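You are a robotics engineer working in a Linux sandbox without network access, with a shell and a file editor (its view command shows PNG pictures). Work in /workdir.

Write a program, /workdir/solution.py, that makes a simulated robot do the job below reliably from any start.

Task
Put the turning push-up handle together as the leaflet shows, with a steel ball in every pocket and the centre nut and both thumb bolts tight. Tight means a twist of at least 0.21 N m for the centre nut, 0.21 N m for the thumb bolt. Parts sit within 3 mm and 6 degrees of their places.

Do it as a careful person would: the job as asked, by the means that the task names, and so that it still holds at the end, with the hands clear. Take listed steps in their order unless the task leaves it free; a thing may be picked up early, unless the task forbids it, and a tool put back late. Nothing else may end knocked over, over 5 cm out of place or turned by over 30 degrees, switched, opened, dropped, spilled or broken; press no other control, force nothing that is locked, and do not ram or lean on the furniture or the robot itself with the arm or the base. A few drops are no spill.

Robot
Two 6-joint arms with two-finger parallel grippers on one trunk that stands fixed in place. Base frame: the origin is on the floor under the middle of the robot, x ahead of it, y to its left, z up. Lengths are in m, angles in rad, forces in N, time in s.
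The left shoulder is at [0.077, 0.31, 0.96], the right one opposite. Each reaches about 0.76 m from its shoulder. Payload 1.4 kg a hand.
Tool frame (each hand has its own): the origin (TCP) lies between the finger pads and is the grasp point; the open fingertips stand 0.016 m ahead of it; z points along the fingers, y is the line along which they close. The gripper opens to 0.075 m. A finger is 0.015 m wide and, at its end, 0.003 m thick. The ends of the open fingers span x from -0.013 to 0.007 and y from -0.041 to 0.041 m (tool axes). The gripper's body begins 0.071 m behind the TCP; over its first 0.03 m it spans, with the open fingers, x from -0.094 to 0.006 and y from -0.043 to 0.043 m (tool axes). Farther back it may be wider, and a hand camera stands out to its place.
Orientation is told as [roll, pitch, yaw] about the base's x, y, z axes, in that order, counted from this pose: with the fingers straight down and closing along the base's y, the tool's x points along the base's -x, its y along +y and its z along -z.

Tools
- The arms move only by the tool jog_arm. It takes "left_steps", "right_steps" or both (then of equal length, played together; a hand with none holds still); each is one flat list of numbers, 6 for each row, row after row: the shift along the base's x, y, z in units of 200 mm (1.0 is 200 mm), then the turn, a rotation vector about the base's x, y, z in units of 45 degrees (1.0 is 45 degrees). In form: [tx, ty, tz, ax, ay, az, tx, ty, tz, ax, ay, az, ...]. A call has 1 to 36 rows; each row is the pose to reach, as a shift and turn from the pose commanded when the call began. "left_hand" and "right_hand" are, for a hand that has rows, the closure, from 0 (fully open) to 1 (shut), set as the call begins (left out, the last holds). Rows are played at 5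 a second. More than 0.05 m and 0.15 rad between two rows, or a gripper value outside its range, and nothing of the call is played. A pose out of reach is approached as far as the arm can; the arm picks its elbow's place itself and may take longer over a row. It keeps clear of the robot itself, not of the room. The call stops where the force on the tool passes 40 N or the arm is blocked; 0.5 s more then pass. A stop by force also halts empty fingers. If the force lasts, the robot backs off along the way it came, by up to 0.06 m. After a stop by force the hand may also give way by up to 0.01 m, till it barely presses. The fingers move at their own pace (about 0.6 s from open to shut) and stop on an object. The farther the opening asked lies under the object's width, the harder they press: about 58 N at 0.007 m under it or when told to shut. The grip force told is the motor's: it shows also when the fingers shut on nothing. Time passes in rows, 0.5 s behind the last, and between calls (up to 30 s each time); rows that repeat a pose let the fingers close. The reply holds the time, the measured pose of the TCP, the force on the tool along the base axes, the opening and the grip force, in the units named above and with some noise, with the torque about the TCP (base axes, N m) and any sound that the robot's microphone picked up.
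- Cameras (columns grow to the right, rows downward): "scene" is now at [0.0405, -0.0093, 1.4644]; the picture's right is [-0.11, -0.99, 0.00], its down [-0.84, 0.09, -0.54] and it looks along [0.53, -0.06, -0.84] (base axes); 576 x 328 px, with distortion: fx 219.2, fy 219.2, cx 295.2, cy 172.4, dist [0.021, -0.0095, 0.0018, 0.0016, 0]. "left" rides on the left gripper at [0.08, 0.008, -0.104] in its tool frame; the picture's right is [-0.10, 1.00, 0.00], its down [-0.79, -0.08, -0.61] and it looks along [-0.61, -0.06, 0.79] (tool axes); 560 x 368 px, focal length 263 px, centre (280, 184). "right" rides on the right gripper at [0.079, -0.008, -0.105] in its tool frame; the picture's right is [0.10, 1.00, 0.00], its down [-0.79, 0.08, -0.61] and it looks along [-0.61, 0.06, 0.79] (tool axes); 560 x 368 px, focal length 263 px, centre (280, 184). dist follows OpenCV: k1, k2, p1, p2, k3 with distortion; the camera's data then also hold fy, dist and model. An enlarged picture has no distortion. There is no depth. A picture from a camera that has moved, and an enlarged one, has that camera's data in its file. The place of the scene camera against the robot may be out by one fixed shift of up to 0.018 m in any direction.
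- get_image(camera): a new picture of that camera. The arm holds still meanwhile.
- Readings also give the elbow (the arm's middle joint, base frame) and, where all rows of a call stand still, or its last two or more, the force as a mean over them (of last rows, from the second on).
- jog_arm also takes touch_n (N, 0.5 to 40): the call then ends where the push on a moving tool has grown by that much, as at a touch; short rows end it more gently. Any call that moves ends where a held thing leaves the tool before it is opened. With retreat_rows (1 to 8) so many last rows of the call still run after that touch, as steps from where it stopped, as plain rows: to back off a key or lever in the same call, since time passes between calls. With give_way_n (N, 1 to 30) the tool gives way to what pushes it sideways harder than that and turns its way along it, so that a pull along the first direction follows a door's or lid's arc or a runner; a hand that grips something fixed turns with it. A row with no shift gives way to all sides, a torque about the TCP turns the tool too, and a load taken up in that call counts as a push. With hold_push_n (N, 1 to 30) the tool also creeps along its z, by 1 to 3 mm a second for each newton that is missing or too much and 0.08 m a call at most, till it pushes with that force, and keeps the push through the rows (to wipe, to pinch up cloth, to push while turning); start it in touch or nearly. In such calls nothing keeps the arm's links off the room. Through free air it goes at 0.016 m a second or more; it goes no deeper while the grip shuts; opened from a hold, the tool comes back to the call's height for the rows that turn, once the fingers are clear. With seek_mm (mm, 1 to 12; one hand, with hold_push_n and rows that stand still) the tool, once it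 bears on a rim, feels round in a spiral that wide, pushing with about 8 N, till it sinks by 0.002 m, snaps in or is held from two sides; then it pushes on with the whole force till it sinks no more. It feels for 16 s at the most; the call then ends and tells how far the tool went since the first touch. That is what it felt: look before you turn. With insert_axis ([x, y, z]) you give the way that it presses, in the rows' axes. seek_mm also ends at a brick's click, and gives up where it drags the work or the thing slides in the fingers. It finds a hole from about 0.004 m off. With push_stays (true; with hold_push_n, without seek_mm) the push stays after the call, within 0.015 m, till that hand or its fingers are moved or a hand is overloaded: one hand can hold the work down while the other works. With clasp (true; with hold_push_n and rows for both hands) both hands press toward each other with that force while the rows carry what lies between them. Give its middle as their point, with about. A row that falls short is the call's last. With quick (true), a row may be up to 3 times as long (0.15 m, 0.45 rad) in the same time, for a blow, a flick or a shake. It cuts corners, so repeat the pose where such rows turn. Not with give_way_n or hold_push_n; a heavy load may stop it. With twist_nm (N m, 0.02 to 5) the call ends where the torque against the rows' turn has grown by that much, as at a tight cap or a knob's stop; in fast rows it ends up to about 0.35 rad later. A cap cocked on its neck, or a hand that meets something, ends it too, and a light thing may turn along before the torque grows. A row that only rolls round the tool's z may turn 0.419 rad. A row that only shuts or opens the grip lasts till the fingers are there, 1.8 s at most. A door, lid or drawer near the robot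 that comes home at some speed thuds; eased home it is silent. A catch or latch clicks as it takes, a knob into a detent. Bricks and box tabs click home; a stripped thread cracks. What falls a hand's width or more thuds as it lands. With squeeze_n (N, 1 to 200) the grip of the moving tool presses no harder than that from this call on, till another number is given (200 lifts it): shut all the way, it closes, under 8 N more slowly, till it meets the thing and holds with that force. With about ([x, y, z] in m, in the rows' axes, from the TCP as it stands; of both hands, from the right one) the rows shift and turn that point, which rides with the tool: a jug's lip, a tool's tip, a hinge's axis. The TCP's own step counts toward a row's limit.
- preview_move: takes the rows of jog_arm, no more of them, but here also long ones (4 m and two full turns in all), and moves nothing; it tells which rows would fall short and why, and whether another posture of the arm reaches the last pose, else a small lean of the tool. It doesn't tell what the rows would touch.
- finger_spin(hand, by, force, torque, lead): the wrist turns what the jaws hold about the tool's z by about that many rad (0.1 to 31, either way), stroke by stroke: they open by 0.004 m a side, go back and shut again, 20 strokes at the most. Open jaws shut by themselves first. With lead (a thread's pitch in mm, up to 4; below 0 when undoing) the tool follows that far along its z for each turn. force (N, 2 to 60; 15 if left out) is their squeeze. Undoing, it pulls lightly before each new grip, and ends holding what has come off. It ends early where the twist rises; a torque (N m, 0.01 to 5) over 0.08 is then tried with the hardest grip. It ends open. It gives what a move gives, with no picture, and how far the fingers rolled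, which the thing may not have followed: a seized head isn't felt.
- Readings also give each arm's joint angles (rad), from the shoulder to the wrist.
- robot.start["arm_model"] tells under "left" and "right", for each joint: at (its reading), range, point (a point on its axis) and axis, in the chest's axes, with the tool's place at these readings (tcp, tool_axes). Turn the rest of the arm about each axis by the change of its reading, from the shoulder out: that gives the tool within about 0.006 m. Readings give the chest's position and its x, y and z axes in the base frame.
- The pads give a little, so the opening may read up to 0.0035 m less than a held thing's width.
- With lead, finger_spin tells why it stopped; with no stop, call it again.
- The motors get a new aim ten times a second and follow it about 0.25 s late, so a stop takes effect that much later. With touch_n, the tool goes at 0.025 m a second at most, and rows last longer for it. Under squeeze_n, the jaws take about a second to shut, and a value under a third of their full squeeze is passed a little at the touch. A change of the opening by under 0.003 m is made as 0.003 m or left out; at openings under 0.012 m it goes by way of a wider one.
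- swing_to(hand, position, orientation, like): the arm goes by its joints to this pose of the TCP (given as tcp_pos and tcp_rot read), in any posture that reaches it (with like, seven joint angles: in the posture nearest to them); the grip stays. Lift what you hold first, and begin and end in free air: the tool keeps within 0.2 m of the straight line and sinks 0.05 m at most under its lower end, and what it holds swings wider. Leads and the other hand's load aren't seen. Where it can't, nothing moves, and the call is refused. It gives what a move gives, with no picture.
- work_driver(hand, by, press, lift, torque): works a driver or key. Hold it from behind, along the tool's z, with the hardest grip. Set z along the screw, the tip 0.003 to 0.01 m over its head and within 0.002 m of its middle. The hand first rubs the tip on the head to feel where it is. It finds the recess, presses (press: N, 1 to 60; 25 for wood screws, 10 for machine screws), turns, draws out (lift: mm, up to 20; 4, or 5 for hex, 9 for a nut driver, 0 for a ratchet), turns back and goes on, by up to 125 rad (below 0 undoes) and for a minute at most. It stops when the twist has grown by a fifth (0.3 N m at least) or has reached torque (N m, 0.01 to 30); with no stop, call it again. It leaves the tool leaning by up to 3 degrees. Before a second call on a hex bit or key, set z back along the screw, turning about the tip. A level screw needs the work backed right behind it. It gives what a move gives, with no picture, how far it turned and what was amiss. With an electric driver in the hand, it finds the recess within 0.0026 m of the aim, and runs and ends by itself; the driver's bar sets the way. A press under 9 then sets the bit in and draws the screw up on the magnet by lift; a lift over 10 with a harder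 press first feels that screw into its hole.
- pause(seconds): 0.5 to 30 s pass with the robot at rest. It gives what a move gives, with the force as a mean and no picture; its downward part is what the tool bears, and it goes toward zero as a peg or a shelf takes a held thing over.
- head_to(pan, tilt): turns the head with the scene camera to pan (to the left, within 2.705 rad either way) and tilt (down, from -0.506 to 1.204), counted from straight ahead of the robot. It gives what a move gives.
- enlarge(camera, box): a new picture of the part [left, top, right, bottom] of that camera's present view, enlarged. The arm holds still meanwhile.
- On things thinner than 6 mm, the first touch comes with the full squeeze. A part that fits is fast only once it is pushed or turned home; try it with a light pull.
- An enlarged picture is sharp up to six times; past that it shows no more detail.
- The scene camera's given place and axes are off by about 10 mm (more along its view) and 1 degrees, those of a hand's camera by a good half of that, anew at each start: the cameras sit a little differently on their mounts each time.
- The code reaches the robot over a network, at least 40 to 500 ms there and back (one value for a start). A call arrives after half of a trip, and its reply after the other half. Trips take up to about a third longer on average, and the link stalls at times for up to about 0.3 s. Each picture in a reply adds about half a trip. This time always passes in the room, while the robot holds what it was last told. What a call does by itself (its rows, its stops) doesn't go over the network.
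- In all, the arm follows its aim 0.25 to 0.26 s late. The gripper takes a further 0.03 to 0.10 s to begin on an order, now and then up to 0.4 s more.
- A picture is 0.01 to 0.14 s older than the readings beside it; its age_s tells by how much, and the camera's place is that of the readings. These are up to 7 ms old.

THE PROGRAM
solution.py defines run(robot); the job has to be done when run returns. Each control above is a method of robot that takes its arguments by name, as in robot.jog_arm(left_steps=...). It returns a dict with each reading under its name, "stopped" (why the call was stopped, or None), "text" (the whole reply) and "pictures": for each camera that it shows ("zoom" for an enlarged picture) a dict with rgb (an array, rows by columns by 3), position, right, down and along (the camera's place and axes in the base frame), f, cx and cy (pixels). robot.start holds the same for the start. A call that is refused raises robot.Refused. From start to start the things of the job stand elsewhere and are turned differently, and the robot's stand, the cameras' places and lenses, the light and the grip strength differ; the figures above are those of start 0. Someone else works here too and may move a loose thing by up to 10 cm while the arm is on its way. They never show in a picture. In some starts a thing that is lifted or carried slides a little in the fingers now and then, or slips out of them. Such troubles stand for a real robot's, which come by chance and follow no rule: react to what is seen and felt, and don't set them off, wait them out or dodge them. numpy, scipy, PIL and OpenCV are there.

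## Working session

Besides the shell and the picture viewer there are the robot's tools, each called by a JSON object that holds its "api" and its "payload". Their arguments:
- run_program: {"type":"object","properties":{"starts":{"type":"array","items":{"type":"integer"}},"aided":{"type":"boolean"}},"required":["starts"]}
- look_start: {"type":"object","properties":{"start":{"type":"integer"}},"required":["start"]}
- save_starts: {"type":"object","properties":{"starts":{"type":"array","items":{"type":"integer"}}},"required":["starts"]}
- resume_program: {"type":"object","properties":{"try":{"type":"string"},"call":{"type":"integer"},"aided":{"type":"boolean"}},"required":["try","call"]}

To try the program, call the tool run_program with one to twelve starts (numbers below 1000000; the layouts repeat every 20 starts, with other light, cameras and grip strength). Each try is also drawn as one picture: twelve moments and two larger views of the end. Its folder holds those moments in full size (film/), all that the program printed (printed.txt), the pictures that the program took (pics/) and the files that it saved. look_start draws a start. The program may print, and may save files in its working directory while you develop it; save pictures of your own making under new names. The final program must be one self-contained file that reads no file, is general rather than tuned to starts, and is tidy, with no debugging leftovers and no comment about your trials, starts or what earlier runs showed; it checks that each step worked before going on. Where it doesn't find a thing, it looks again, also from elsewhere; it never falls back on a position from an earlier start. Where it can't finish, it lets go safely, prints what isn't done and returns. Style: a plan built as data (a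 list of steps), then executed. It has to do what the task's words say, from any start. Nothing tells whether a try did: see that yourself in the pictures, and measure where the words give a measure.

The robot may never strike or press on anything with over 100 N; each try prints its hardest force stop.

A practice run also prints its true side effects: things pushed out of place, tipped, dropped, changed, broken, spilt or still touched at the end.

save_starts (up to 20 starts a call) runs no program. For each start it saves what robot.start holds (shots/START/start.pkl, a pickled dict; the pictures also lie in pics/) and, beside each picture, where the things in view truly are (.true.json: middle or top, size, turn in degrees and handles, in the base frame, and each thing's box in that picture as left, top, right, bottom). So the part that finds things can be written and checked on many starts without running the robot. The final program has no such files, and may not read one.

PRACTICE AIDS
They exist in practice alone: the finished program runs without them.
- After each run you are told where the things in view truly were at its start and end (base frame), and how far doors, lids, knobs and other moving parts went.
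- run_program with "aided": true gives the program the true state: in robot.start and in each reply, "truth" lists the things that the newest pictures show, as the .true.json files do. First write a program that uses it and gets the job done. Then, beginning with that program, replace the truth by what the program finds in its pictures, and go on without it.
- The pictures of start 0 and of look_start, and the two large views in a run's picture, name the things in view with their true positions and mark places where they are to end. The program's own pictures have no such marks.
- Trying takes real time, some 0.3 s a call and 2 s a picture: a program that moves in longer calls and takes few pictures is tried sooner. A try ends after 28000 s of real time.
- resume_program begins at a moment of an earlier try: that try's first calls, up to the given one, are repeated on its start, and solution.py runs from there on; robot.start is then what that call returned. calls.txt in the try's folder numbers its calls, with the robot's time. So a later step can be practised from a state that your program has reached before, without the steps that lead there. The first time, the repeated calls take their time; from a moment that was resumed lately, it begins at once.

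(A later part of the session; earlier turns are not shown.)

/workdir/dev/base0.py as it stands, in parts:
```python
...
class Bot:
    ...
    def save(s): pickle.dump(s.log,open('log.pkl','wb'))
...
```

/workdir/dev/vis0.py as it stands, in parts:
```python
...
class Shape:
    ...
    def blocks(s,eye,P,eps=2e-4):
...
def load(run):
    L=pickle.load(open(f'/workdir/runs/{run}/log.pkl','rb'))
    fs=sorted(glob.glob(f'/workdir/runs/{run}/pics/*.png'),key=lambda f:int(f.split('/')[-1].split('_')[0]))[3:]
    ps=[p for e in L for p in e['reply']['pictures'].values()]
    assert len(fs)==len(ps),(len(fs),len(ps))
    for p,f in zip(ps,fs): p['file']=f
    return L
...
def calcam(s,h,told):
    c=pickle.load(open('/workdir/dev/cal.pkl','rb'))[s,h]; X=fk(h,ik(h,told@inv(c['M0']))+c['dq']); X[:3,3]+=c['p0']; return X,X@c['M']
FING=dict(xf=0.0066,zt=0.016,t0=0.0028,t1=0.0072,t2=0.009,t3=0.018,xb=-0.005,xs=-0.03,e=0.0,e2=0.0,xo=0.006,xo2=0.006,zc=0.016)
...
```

View /workdir/pics/m.png

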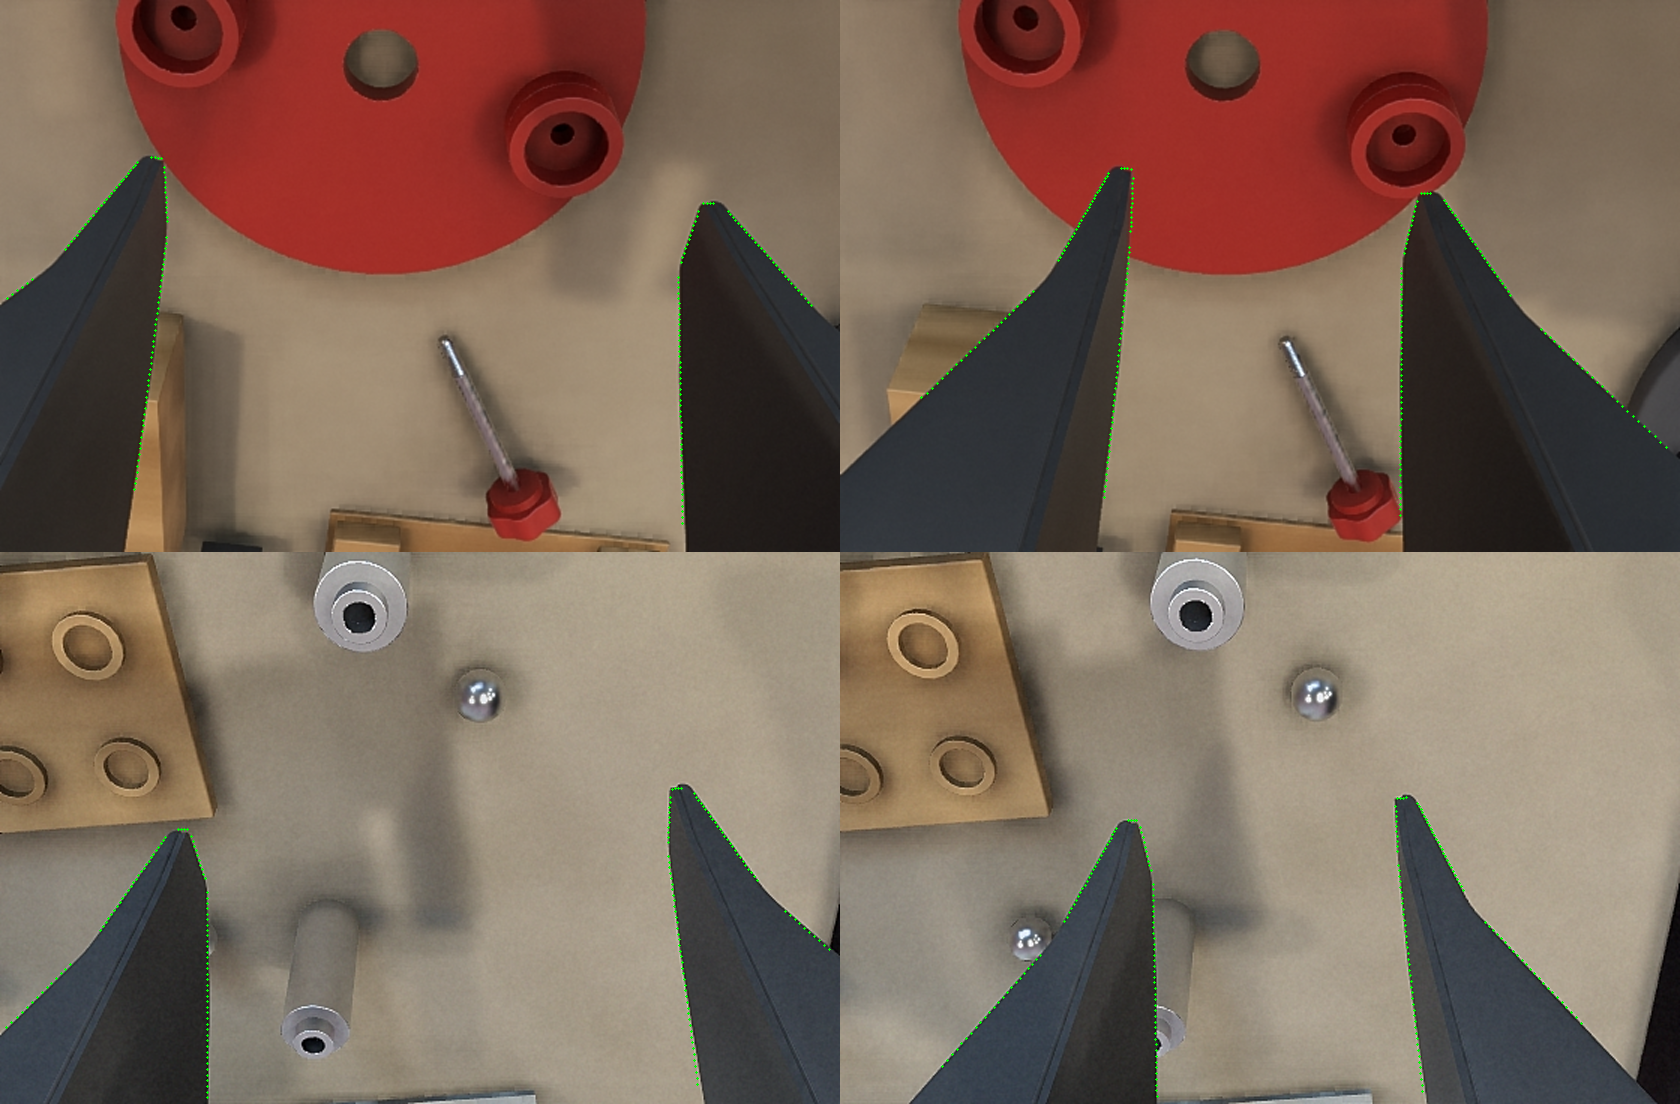

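```bash
mkdir -p /workdir/src && cd /workdir/src && cat > a_geometry.py <<'EOF'
"""Assembles the turning push-up handle: balls, bush, disc, nut, uprights, bar, bolts.

Parts are found with the head camera and measured by fitting edge models to the hand
cameras' pictures. The arms are calibrated on the handle's base at the start. The job
itself is the list PLAN at the end of this file.
"""
import itertools
from dataclasses import dataclass, field

import cv2
import numpy as np
from scipy import ndimage
from scipy.optimize import least_squares
from scipy.spatial import ConvexHull
from scipy.spatial.transform import Rotation

# ---------------------------------------------------------------- geometry

EX, EY, EZ = np.eye(3)
DEG = np.pi / 180
TABLE_Z = 0.74


class Trouble(Exception):
    """A step did not work."""


def unit(v):
    return v / (np.linalg.norm(v, axis=-1, keepdims=True) + 1e-12)


def norm(v):
    return float(np.linalg.norm(v))


def rot(v):
    """Rotation matrix of a rotation vector."""
    return cv2.Rodrigues(np.asarray(v, float))[0]


def rotvec(R):
    return Rotation.from_matrix(R).as_rotvec()


def rx(a):
    return rot((a, 0, 0))


def ry(a):
    return rot((0, a, 0))


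def rz(a):
    return rot((0, 0, a))


def pose(R=None, p=(0, 0, 0)):
    T = np.eye(4)
    if R is not None:
        T[:3, :3] = R
    T[:3, 3] = p
    return T


def inv(T):
    return pose(T[:3, :3].T, -T[:3, :3].T @ T[:3, 3])


def apply(T, P):
    return np.asarray(P, float) @ T[:3, :3].T + T[:3, 3]


def shifted(T, d):
    return pose(T[:3, :3], T[:3, 3] + d)


def turned(T, w, pivot):
    """T turned by the rotation vector w about a point."""
    R = rot(w)
    return pose(R @ T[:3, :3], pivot + R @ (T[:3, 3] - pivot))


def swing(a, b):
    """Shortest rotation vector that takes direction a to direction b."""
    axis = np.cross(a, b)
    return unit(axis) * np.arctan2(norm(axis), a @ b)


def offset(A, B):
    """Shift and turn that take pose A to pose B."""
    return np.r_[B[:3, 3] - A[:3, 3], rotvec(B[:3, :3] @ A[:3, :3].T)]


def moved(T, x):
    return pose(rot(x[3:]) @ T[:3, :3], T[:3, 3] + x[:3])


def heading(v):
    return float(np.arctan2(v[1], v[0]))


def wrap(a, period=2 * np.pi):
    return (a + period / 2) % period - period / 2


def tilt(T):
    return float(np.arccos(np.clip(T[2, 2], -1, 1)))


def standing(xy, yaw=0.0, z=TABLE_Z):
    return pose(rz(yaw), (xy[0], xy[1], z))


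# ---------------------------------------------------------------- arm kinematics

SIDE = {"left": 1, "right": -1}
DOWN = np.diag([-1.0, 1.0, -1.0])
UPPER_ARM, FOREARM, WRIST = 0.264, (0.245, 0.06), 0.074
HAND = np.array([-0.044, 0, -0.1663])
JOINT_LOW = np.array([-2.5, -1.536, -1.536, -3.107, -1.536, -2.059])
JOINT_HIGH = np.array([2.5, 2.059, 1.483, -0.035, 1.536, 2.059])


def shoulder(hand):
    return np.array([0.06, 0.3 * SIDE[hand], 0.96])


def links(hand, q):
    """Elbow, wrist pitch joint, wrist centre and tool pose at the joint angles q."""
    R = rz(q[0])
    p = shoulder(hand) + 0.02 * R[:, 0]
    points = []
    for angle, link in zip(q[1:4], ((0, 0, UPPER_ARM), (FOREARM[0], 0, FOREARM[1]), (0, 0, -WRIST))):
        R = R @ ry(angle)
        p = p + R @ link
        points.append(p)
    R = R @ rx(q[4]) @ rz(q[5])
    return np.array(points), pose(R @ DOWN, p + R @ HAND)


def forward(hand, q):
    return links(hand, q)[1]


def inverse(hand, T):
    """Joint angles for one tool pose or a stack of them; NaN where out of reach."""
    R = T[..., :3, :3] @ DOWN
    w = T[..., :3, 3] - R @ HAND - shoulder(hand)
    pan = np.arctan2(w[..., 1], w[..., 0])
    c, s = np.cos(pan)[..., None], np.sin(pan)[..., None]
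    ahead, across = c * R[..., 0, :] + s * R[..., 1, :], c * R[..., 1, :] - s * R[..., 0, :]
    pitch = np.arctan2(ahead[..., 2], R[..., 2, 2])
    x = np.hypot(w[..., 0], w[..., 1]) - 0.02 + WRIST * np.sin(pitch)
    z = w[..., 2] + WRIST * np.cos(pitch)
    fore = np.hypot(*FOREARM)
    cos_bend = (x * x + z * z - UPPER_ARM ** 2 - fore ** 2) / (2 * UPPER_ARM * fore)
    bend = np.where(abs(cos_bend) <= 1, np.arccos(np.clip(cos_bend, -1, 1)), np.nan)
    lift = np.arctan2(x, z) - np.arctan2(fore * np.sin(bend), UPPER_ARM + fore * np.cos(bend))
    elbow = bend - np.arctan2(*FOREARM)
    return np.stack([pan, lift, elbow, pitch - lift - elbow, np.arcsin(np.clip(-across[..., 2], -1, 1)),
                     np.arctan2(across[..., 0], across[..., 1])], -1)


def slack(q):
    """How far the joints are from their ends and the elbow from being straight (rad)."""
    room = np.minimum(q - JOINT_LOW, JOINT_HIGH - q).min(-1)
    return np.nan_to_num(np.minimum(room, 0.5 * (q[..., 2] + np.arctan2(*FOREARM))), nan=-1.0)
EOF
cat > b_shapes.py <<'EOF'
# ---------------------------------------------------------------- edge models

GRAIN = 0.0004


class Shape:
    """A part's edges, for fitting to pictures, and its solids, for what they hide."""

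    def __init__(self):
        self.edges = np.zeros((0, 13))  # point, tangent, two face normals, outline-only flag
        self.flanks = []                # surfaces of revolution: frame, heights, radii
        self.tubes = []                 # x, y, inner and outer radius, bottom, top
        self.hulls = []                 # convex solids as half-spaces
        self.sphere = None

    def edge(self, P, tangent, n1, n2, outline_only=False):
        columns = [np.broadcast_to(c, P.shape) for c in (P, tangent, n1, n2)]
        self.edges = np.vstack([self.edges, np.c_[np.hstack(columns), np.full(len(P), outline_only)]])
        return self

    def line(self, a, b, n1=(0, 0, 0), n2=(0, 0, 0), outline_only=False):
        a, b = np.array(a, float), np.array(b, float)
        count = max(3, int(norm(b - a) / GRAIN))
        P = a + np.outer((np.arange(count) + 0.5) / count, b - a)
        return self.edge(P, unit(b - a), n1, n2, outline_only)

    def circle(self, x, y, z, r, face=1, wall=1, outline_only=False):
        """Rim between a flat face (up 1, down -1) and a wall (outer 1, inner -1)."""
        a = np.linspace(0, 2 * np.pi, int(2 * np.pi * r / GRAIN), endpoint=False)
        out = np.c_[np.cos(a), np.sin(a), 0 * a]
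        return self.edge((x, y, z) + r * out, np.cross(EZ, out), face * EZ, wall * out, outline_only)

    def flank(self, z, r, frame=np.eye(4)):
        heights = np.arange(z[0] + GRAIN, z[-1], GRAIN)
        self.flanks.append((frame, heights, np.interp(heights, z, r)))
        return self

    def tube(self, inner, outer, z0, z1, x=0.0, y=0.0, rims=True):
        self.tubes.append((x, y, inner, outer, z0, z1))
        if z1 - z0 > 0.0048:
            self.flank((z0 + 0.0005, z1 - 0.0005), (outer, outer), pose(p=(x, y, 0)))
        if rims:
            self.circle(x, y, z1, outer).circle(x, y, z0, outer, -1)
            if inner:
                self.circle(x, y, z1, inner, 1, -1).circle(x, y, z0, inner, -1, -1)
        return self

    def hull(self, points):
        self.hulls.append(np.unique(ConvexHull(points).equations.round(7), axis=0))
        return self

    def box(self, low, high):
        span = np.array([low, high], float)
        for i, j, k in ((0, 1, 2), (1, 2, 0), (2, 0, 1)):
            for s, t in itertools.product((0, 1), repeat=2):
                a = np.zeros(3)
                a[i], a[j], a[k] = span[0, i], span[s, j], span[t, k]
                self.line(a, a + np.eye(3)[i] * (span[1, i] - span[0, i]),
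                          np.eye(3)[j] * (2 * s - 1), np.eye(3)[k] * (2 * t - 1))
        return self.hull(list(itertools.product(*span.T)))

    def star(self, radius, lobe, z0, z1):
        """Six-lobed knob with a lobe along x."""
        def outline(count):
            a = np.linspace(0, 2 * np.pi, count, endpoint=False)
            P = (radius + lobe * np.cos(6 * a))[:, None] * np.c_[np.cos(a), np.sin(a), 0 * a]
            return P, unit(np.roll(P, -1, 0) - np.roll(P, 1, 0))
        P, along = outline(216)
        self.edge(P + z1 * EZ, along, EZ, np.cross(along, EZ))
        self.edge(P + z0 * EZ, along, -EZ, np.cross(along, EZ))
        P, _ = outline(72)
        faces = np.cross(unit(np.roll(P, -1, 0) - P), EZ)
        for i in np.flatnonzero((np.arange(72) + 2) % 12 < 5):
            self.line(P[i] + (z0 + 0.001) * EZ, P[i] + (z1 - 0.001) * EZ, faces[i - 1], faces[i], True)
        self.tubes.append((0, 0, 0, radius - lobe, z0, z1))
        return self

    def outline(self, eye, spacing):
        """Points and tangents of the edges turned to an eye, about `spacing` apart."""
        stride = max(1, int(round(spacing / GRAIN)))
        E = self.edges[::stride]
        sight = eye - E[:, :3]
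        front1, front2 = (sight * E[:, 6:9]).sum(1) >= 0, (sight * E[:, 9:12]).sum(1) >= 0
        E = E[np.where(E[:, 12] > 0, front1 != front2, front1 | front2)]
        points, tangents = [E[:, :3]], [E[:, 3:6]]
        for frame, z, r in self.flanks:
            e = apply(inv(frame), eye)
            slope, z, r = np.gradient(r, z)[::stride], z[::stride], r[::stride]
            cosine = (r + slope * (e[2] - z)) / max(np.hypot(e[0], e[1]), 1e-6)
            slope, z, r, cosine = (v[abs(cosine) < 0.98] for v in (slope, z, r, cosine))
            for side in (1, -1):
                a = heading(e) + side * np.arccos(cosine)
                points.append(apply(frame, np.c_[r * np.cos(a), r * np.sin(a), z]))
                tangents.append(np.c_[slope * np.cos(a), slope * np.sin(a), 1 + 0 * a] @ frame[:3, :3].T)
        if self.sphere:
            sight, share = unit(eye), self.sphere / norm(eye)
            a = np.linspace(0, 2 * np.pi, max(24, 126 // stride), endpoint=False)
            out = np.c_[np.cos(a), np.sin(a), 0 * a] @ rot(swing(EZ, sight)).T
            points.append(self.sphere * (share * sight + np.sqrt(max(1 - share ** 2, 0)) * out))
            tangents.append(np.cross(sight, out))
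        return np.vstack(points), np.vstack(tangents)

    def hides(self, eye, P, skin=0.0002):
        """Which of the points lie behind this part, seen from the eye."""
        reach = np.linalg.norm(P - eye, axis=1)
        D = (P - eye) / reach[:, None] + 1e-9
        hidden = np.zeros(len(P), bool)
        flat = D[:, 0] ** 2 + D[:, 1] ** 2
        for x, y, inner, outer, z0, z1 in self.tubes:
            ox, oy = eye[0] - x, eye[1] - y
            t0, t1 = (z0 + skin - eye[2]) / D[:, 2], (z1 - skin - eye[2]) / D[:, 2]
            mid = -(ox * D[:, 0] + oy * D[:, 1]) / flat
            half = np.sqrt(np.maximum(mid * mid - (ox * ox + oy * oy - (outer - skin) ** 2) / flat, 0))
            near = np.maximum(np.maximum(np.minimum(t0, t1), mid - half), 0)
            far = np.minimum(np.minimum(np.maximum(t0, t1), mid + half), reach)
            through = far > near
            if inner:
                widest = np.maximum(*(np.hypot(ox + t * D[:, 0], oy + t * D[:, 1]) for t in (near, far)))
                through &= widest > inner + skin
            hidden |= through
        for planes in self.hulls:
            rate = D @ planes[:, :3].T + 1e-12
            t = -(planes[:, :3] @ eye + planes[:, 3] + skin) / rate
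            near, far = np.where(rate < 0, t, 0).max(1), np.where(rate > 0, t, 9).min(1)
            hidden |= np.maximum(near, 0) < np.minimum(far, reach)
        if self.sphere:
            t = np.clip(-D @ eye, 0, reach)
            hidden |= np.linalg.norm(eye + t[:, None] * D, axis=1) < self.sphere - skin
        return hidden
EOF
cat > d_fit.py <<'EOF'
# ---------------------------------------------------------------- pictures and model fitting

class View:
    """One picture with its camera's pose and the things known to stand in its way."""

    def __init__(self, picture, camera=None, screens=()):
        self.rgb = np.ascontiguousarray(picture["rgb"][..., :3])
        self.f, self.centre = picture["f"], np.array([picture["cx"], picture["cy"]]) - 0.5
        self.size = np.array(self.rgb.shape[1::-1])
        U, _, V = np.linalg.svd(np.c_[picture["right"], picture["down"], picture["along"]])
        self.told = pose(U @ V, picture["position"])
        self.camera = self.told if camera is None else camera
        self.screens = list(screens)
        self.tones = cv2.GaussianBlur(np.log(self.rgb.astype(np.float32) + 20), (0, 0), 0.8)
        self._slopes = None

    def pixels(self, P):
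        Q = apply(inv(self.camera), P)
        return self.f * Q[..., :2] / np.maximum(Q[..., 2:], 1e-3) + self.centre

    def rays(self, uv):
        xy = (np.asarray(uv, float) - self.centre) / self.f
        return unit(np.concatenate([xy, np.ones_like(xy[..., :1])], -1)) @ self.camera[:3, :3].T

    def on_level(self, uv, z):
        rays, eye = self.rays(uv), self.camera[:3, 3]
        return eye + rays * (z - eye[2]) / np.minimum(rays[..., 2:], -1e-3)

    def scale(self, point):
        """Pixels to the metre at a point."""
        return self.f / norm(point - self.camera[:3, 3])

    def shows(self, P, screens=(), border=4):
        uv = self.pixels(P)
        shown = ((uv > border) & (uv < self.size - 1 - border)).all(1)
        for shape, T in self.screens + list(screens):
            if shown.any():
                local = inv(T)
                shown[shown] = ~shape.hides(apply(local, self.camera[:3, 3]), apply(local, P[shown]), -0.0006)
        return shown

    def trace(self, shape, T, screens=(), spacing=5):
        """Points, pixels and pixel normals of the edges that a part at T should show."""
        eye = apply(inv(T), self.camera[:3, 3])
        P, along = shape.outline(eye, spacing / self.scale(T[:3, 3]))
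        free = ~shape.hides(eye, P)
        P, along = apply(T, P[free]), along[free] @ T[:3, :3].T
        shown = self.shows(P, screens)
        P, uv = P[shown], self.pixels(P[shown])
        along = unit(self.pixels(P + 1e-4 * along[shown]) - uv)
        return P, uv, np.c_[along[:, 1], -along[:, 0]]

    def colours(self, uv, image=None):
        uv = np.asarray(uv, np.float32)
        return cv2.remap(self.tones if image is None else image, uv[..., 0], uv[..., 1],
                         cv2.INTER_LINEAR, borderMode=cv2.BORDER_REPLICATE)

    def find_edges(self, uv, normal, spread):
        """Distance along each normal to the likeliest edge, and how clear that edge is."""
        reach = int(min(3 * spread + 2, 40))
        steps, along = np.arange(-reach - 1, reach + 2), np.c_[-normal[:, 1], normal[:, 0]]
        line = sum(self.colours((uv + t * along)[:, None] + steps[:, None] * normal[:, None])
                   for t in (-1.5, 0, 1.5))
        slope = np.linalg.norm(line[:, 2:] - line[:, :-2], axis=2) / 6
        inner = slope[:, 1:-1]
        peaks = np.where((inner >= slope[:, 2:]) & (inner > slope[:, :-2]), inner, 0)
        best = (peaks / (peaks + 0.06) * np.exp(-0.5 * (steps[2:-2] / (1.5 * spread)) ** 2)).argmax(1)
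        rows = np.arange(len(uv))
        a, b, c = (slope[rows, best + k] for k in range(3))
        distance = steps[2:-2][best] + np.clip(0.5 * (a - c) / np.minimum(a - 2 * b + c, -1e-6), -0.5, 0.5)
        return distance, np.where(peaks[rows, best] > 0, b * b / (b * b + 0.025 ** 2), 0)

    def slopes(self):
        """Edge strength in eight directions."""
        if self._slopes is None:
            gx, gy = (cv2.Sobel(self.tones, cv2.CV_32F, k, 1 - k, scale=1 / 8) for k in (1, 0))
            xx, xy, yy = (gx * gx).sum(2), (gx * gy).sum(2), (gy * gy).sum(2)
            strength = [np.sqrt(np.maximum(c * c * xx + 2 * c * s * xy + s * s * yy, 0))
                        for c, s in ((float(np.cos(a)), float(np.sin(a))) for a in np.arange(8) * np.pi / 8)]
            clear = [np.maximum(strength[k] - strength[k - 4], 0) for k in range(8)]
            self._slopes = [cv2.GaussianBlur(g / (g + 0.04), (0, 0), 1.5) for g in clear]
        return self._slopes

    def best_shift(self, uv, normal, reach):
        """The shift in the picture that lays these edges best on the picture's, and its score."""
        bins = np.round(np.arctan2(normal[:, 1], normal[:, 0]) / (np.pi / 8)).astype(int) % 8
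        padded = [cv2.copyMakeBorder(g, reach, reach, reach, reach, cv2.BORDER_CONSTANT) for g in self.slopes()]
        score = np.zeros((2 * reach + 1,) * 2, np.float32)
        for (x, y), k in zip(np.round(uv).astype(int), bins):
            score += padded[k][y:y + 2 * reach + 1, x:x + 2 * reach + 1]
        y, x = np.unravel_index(score.argmax(), score.shape)
        return np.array([x - reach, y - reach]), float(score.max()) / max(len(uv), 1)


@dataclass
class Fit:
    pose: np.ndarray
    quality: float                  # share of the expected edges that were found in place
    count: int                      # edge points that were expected
    weight: np.ndarray = None       # information about the shift and turn


def belief(shift, turn, axes=np.eye(3)):
    """Information matrix from the spreads of a shift and a turn along given axes."""
    A = np.kron(np.eye(2), axes)
    spreads = np.r_[np.broadcast_to(shift, 3), np.broadcast_to(turn, 3)]
    return A @ np.diag(spreads ** -2.0) @ A.T


def fit(views, shape, T, prior, anchor=None, screens=(), spreads=(6, 4, 3, 2, 1.5, 1, 1)):
    """Moves a part's pose till its edges lie on the pictures', held to `anchor` by `prior`."""
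    anchor = T if anchor is None else anchor
    shapes = shape if isinstance(shape, list) else [shape] * len(views)
    for spread in spreads:
        rates, distances, weights = [], [], []
        for view, model in zip(views, shapes):
            P, uv, normal = view.trace(model, T, screens)
            if len(P):
                distance, weight = view.find_edges(uv, normal, spread)
                rate = np.stack([((view.pixels(P + 1e-5 * e) - uv) * normal).sum(1) for e in np.eye(3)], 1) / 1e-5
                rates.append(np.c_[rate, np.cross(P - T[:3, 3], rate)])
                distances.append(distance)
                weights.append(weight)
        if sum(map(len, rates)) < 8:
            return Fit(T, 0.0, 0, np.zeros((6, 6)))
        J, distance, weight = np.vstack(rates), np.concatenate(distances), np.concatenate(weights)
        x, pull = np.zeros(6), prior @ offset(T, anchor)
        for _ in range(4):
            trust = weight / (1 + ((distance - J @ x) / spread) ** 2) ** 2 / (4 * spread ** 2)
            H = J.T @ (J * trust[:, None])
            x = np.linalg.solve(H + prior, J.T @ (trust * distance) + pull)
        T = moved(T, x)
    found = weight * (abs(distance - J @ x) < 1.5)
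    return Fit(T, float(found.mean()), len(found), H)


def slide(view, shape, T, reach, screens=(), level=True):
    """Shifts a part by up to `reach`, on its level or across the view, to where its edges show."""
    P, uv, normal = view.trace(shape, T, screens)
    if len(P) < 8:
        return T, 0.0
    middle = P.mean(0)
    shift, score = view.best_shift(uv, normal, int(np.clip(reach * view.scale(middle), 2, 150)))
    uv, eye = view.pixels(middle) + shift, view.camera[:3, 3]
    place = view.on_level(uv, middle[2]) if level else eye + view.rays(uv) * norm(middle - eye)
    return shifted(T, place - middle), score
EOF
cd ../dev && cat > lib.py <<'EOF'
import glob,pickle,json,sys
for _f in sorted(glob.glob('/workdir/src/*.py')): exec(compile(open(_f).read(),_f,'exec'))
from PIL import Image
np.set_printoptions(precision=4,suppress=True,linewidth=170)
def load(run):
    L=pickle.load(open(f'/workdir/runs/{run}/log.pkl','rb'))
    fs=sorted(glob.glob(f'/workdir/runs/{run}/pics/*.png'),key=lambda f:int(f.split('/')[-1].split('_')[0]))
    ps=[p for e in L for p in e['reply']['pictures'].values()]
    for p,f in zip(ps[::-1],fs[::-1]): p['file']=f
    return L
def pic(e):
    p=dict(list(e['reply']['pictures'].values())[0]); p['rgb']=np.array(Image.open(p['file']).convert('RGB')); return p
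def tagged(run,name): return [e for e in load(run) if e.get('tag',('',))[0]==name]
def grid(ims,cols,out='/workdir/pics/m.png'):
    h=max(i.shape[0] for i in ims); w=max(i.shape[1] for i in ims); W=np.zeros((h*((len(ims)+cols-1)//cols),w*cols,3),np.uint8)
    for k,i in enumerate(ims): W[(k//cols)*h:(k//cols)*h+i.shape[0],(k%cols)*w:(k%cols)*w+i.shape[1]]=i
    Image.fromarray(W).save(out)
def draw(v,items,k=1,screens=(),text=''):
    im=cv2.resize(v.rgb,None,fx=k,fy=k,interpolation=cv2.INTER_CUBIC)
    for i,(sh,T) in enumerate(items):
        P,uv,n=v.trace(sh,T,screens,5)
        for u in uv: cv2.circle(im,tuple(np.round((u+.5)*k-.5).astype(int).tolist()),1 if k>1 else 0,[(0,255,0),(0,255,255),(255,255,0)][i%3],-1)
    if text: cv2.putText(im,text,(4,14),0,0.45,(255,255,0),1)
    return im
def calview(e,s):
    v=View(pic(e)); h=e['args']['camera']; c=pickle.load(open('/workdir/dev/cal.pkl','rb'))[s,h]
    X=shifted(forward(h,inverse(h,v.told@inv(c['M0']))+c['dq']),c['p0']); v.camera=X@c['M']; return v
def dims(vs,Ts,make,d,keys,prior,sigs=(4,3,2,2,1.5,1,1)):
    d=dict(d); Ts=list(Ts); T0=list(Ts); nk=len(keys)
    for sg in sigs:
        sh=make(d); shs=[make({**d,k:d[k]+1e-4}) for k in keys]; blocks=[]
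        for i,(v,T) in enumerate(zip(vs,Ts)):
            P,uv,n=v.trace(sh,T,(),4); dd,w=v.find_edges(uv,n,sg); eye=apply(inv(T),v.camera[:3,3])
            rate=np.stack([((v.pixels(P+1e-5*e)-uv)*n).sum(1) for e in np.eye(3)],1)/1e-5
            from scipy.spatial import cKDTree
            K=[]
            for s2 in shs:
                Q=apply(T,s2.outline(eye,GRAIN)[0]); dist,j=cKDTree(Q).query(P); K.append(np.where(dist<4e-4,((Q[j]-P)*rate).sum(1)/1e-4,0))
            K=np.array(K).T; sc=v.scale(T[:3,3]); K[abs(K)<0.15*sc]=0
            blocks.append((np.c_[rate,np.cross(P-T[:3,3],rate)],K,dd,w))
        N=6*len(vs)+nk; x=np.zeros(N)
        for it in range(4):
            H=np.zeros((N,N)); g=np.zeros(N); H[N-nk:,N-nk:]=np.eye(nk)*1e6
            for i,(J,K,dd,w) in enumerate(blocks):
                ix=np.r_[6*i:6*i+6,N-nk:N]; A=np.c_[J,K]; r=dd-A@x[ix]; ww=w/(1+(r/sg)**2)**2/(4*sg*sg)
                H[np.ix_(ix,ix)]+=A.T@(A*ww[:,None]); g[ix]+=A.T@(ww*dd)
                H[6*i:6*i+6,6*i:6*i+6]+=prior; g[6*i:6*i+6]+=prior@offset(Ts[i],T0[i])
            x=np.linalg.solve(H,g)
        Ts=[moved(T,x[6*i:6*i+6]) for i,T in enumerate(Ts)]
        for k,dx in zip(keys,x[N-nk:]): d[k]+=dx
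    print({k:round(float(d[k])*1000,2) for k in keys})
    return d,Ts
EOF
cat > t9.py <<'EOF'
from lib import *
def bush(d): return Shape().tube(d['ri'],d['ro'],0,d['h'])
def nut(d):
    s=Shape().star(d['r'],d['l'],d['z0'],d['h']).circle(0,0,d['h'],d['ri'],1,-1); return s
def upright(d):
    s=Shape().tube(0,d['ro'],0,d['h1']).tube(d['ri'],d['rs'],d['h1'],d['h']); return s
def ball(d): s=Shape(); s.sphere=d['r']; return s
def disc(d):
    s=Shape().tube(d['ri'],d['R'],0,d['h'])
    for x in (d['x'],-d['x']):
        s.tube(0,d['so'],d['h'],d['f'],x,rims=False).tube(d['si'],d['so'],d['f'],d['top'],x,rims=False)
        s.circle(x,0,d['top'],d['so']).circle(x,0,d['top'],d['si'],1,-1).circle(x,0,d['h'],d['so'],-1).circle(x,0,d['f'],d['hole'],1,-1).circle(x,0,d['f'],d['si'],-1,-1)
    return s
jobs=[('bronze bush',bush,dict(ri=.0063,ro=.01,h=.026),['ri','ro'],{10:(0.494,0.101,0,0)}),
('centre nut',nut,dict(r=.0145,l=.001,z0=.004,h=.0166,ri=.004),['r','l','z0','ri'],{10:(0.332,-0.107,3,0),0:(0.546,0.215,9,0)}),
('upright',upright,dict(ro=.011,h1=.055,ri=.0036,rs=.006,h=.061),['ro','h1','ri','rs'],{10:(0.344,0.285,0,0),0:(0.359,0.226,0,0)}),
('steel ball',ball,dict(r=.008),['r'],{10:(0.391,0.312,0,0.008)}),
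('turning disc',disc,dict(ri=.0105,R=.074,h=.008,x=.057,so=.015,si=.0115,f=.016,top=.026,hole=.003),['ri','h','x','so','si','f','top','hole'],{10:(0.377,-0.262,4,0),0:(0.393,-0.304,-101,0)})]
ims=[]
for name,make,d,keys,where in jobs:
    vs=[];Ts=[]
    for s,(x,y,yaw,z) in where.items():
        for e in tagged(f'005_start{s}',name):
            v=calview(e,s); T=standing((x,y),yaw*DEG,TABLE_Z+z); T,sc=slide(v,make(d),T,0.006)
            f=fit([v],make(d),T,belief([.003,.003,.001],[.003,.003,.1]),spreads=(10,8,6,4,3,2,1.5,1)); vs.append(v); Ts.append(f.pose)
    print(name); d,Ts=dims(vs,Ts,make,d,keys,belief([.003,.003,.001],[.003,.003,.1]),(6,4,3,2,2,1.5,1,1))
    F=[fit([v],make(d),T,belief([.01,.01,.01],[.003,.003,.1]),spreads=(2,1.5,1,1)) for v,T in zip(vs,Ts)]
    print(np.array([f.quality for f in F]).round(2)); print((np.array([f.pose[:3,3] for f in F])*1000).round(1).T)
    ims+=[draw(vs[i],[(make(d),Ts[i])],1.0) for i in (0,2,4)]
grid(ims[:9]+ims[12:],3)
EOF
python3 t9.py
```

```text
bronze bush
{'ri': 6.51, 'ro': 9.77}
[0.87 0.94 0.93 0.97 0.87 0.88 0.91]
[[490.8 491.3 491.9 492.1 489.3 489.7 489.5]
 [105.3 101.3 105.5 105.4 104.1 102.3 103. ]
 [737.3 741.2 739.1 738.5 737.3 739.9 737.2]]
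centre nut
{'r': 14.68, 'l': 0.91, 'z0': 5.83, 'ri': 4.04}
[0.93 0.92 0.94 0.9  0.79 0.94 0.95 0.36 0.88 0.9  0.43 0.31 0.85 0.84]
[[ 329.2  330.5  327.3  328.4  330.8  330.   327.8  540.3  539.8  537.1  542.4  544.6  539.2  539.7]
 [-106.4 -109.1 -109.5 -107.5 -110.6 -107.1 -108.2  215.   219.4  215.8  217.5  214.   217.5  219.9]
 [ 740.6  743.7  741.8  740.5  742.1  740.8  742.6  741.6  737.9  740.1  741.5  739.1  741.1  736.1]]
upright
{'ro': 10.7, 'h1': 55.0, 'ri': 3.65, 'rs': 6.14}
[0.45 0.82 0.77 0.77 0.81 0.8  0.8  0.77 0.85 0.84 0.72 0.8  0.38 0.85]
[[331.6 338.6 338.4 336.8 336.6 336.  337.2 352.6 353.1 350.3 353.  350.2 352.8 350.9]
 [289.1 287.3 287.  288.4 284.4 286.7 287.7 228.1 227.6 230.3 227.8 226.  228.1 227.5]
 [745.  739.8 739.5 739.2 739.3 738.  737.8 741.2 736.9 737.6 738.8 737.  742.  738.7]]
steel ball
{'r': 7.78}
[0.93 0.87 0.81 0.68 0.34 0.39 0.94]
[[384.3 383.6 381.2 385.9 384.8 394.8 382.4]
 [311.9 312.8 313.1 312.9 311.5 313.1 311.5]
 [747.  747.2 749.2 746.4 745.7 749.7 748.4]]
turning disc
{'ri': 10.56, 'h': 8.26, 'x': 55.17, 'so': 15.87, 'si': 11.64, 'f': 16.67, 'top': 25.25, 'hole': 3.19}
[0.9  0.91 0.93 0.92 0.92 0.92 0.94 0.94 0.95 0.96 0.96 0.94 0.96 0.92]
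[[ 374.3  372.5  375.5  373.7  372.8  372.7  375.8  390.8  390.4  392.6  391.3  392.1  390.   389.9]
 [-263.6 -263.1 -263.3 -264.6 -262.2 -260.8 -261.7 -305.7 -305.5 -304.7 -305.9 -305.4 -306.5 -305.7]
 [ 737.3  738.1  737.1  737.4  737.4  737.7  736.4  737.1  737.4  737.7  737.2  737.5  738.8  738.1]]
```

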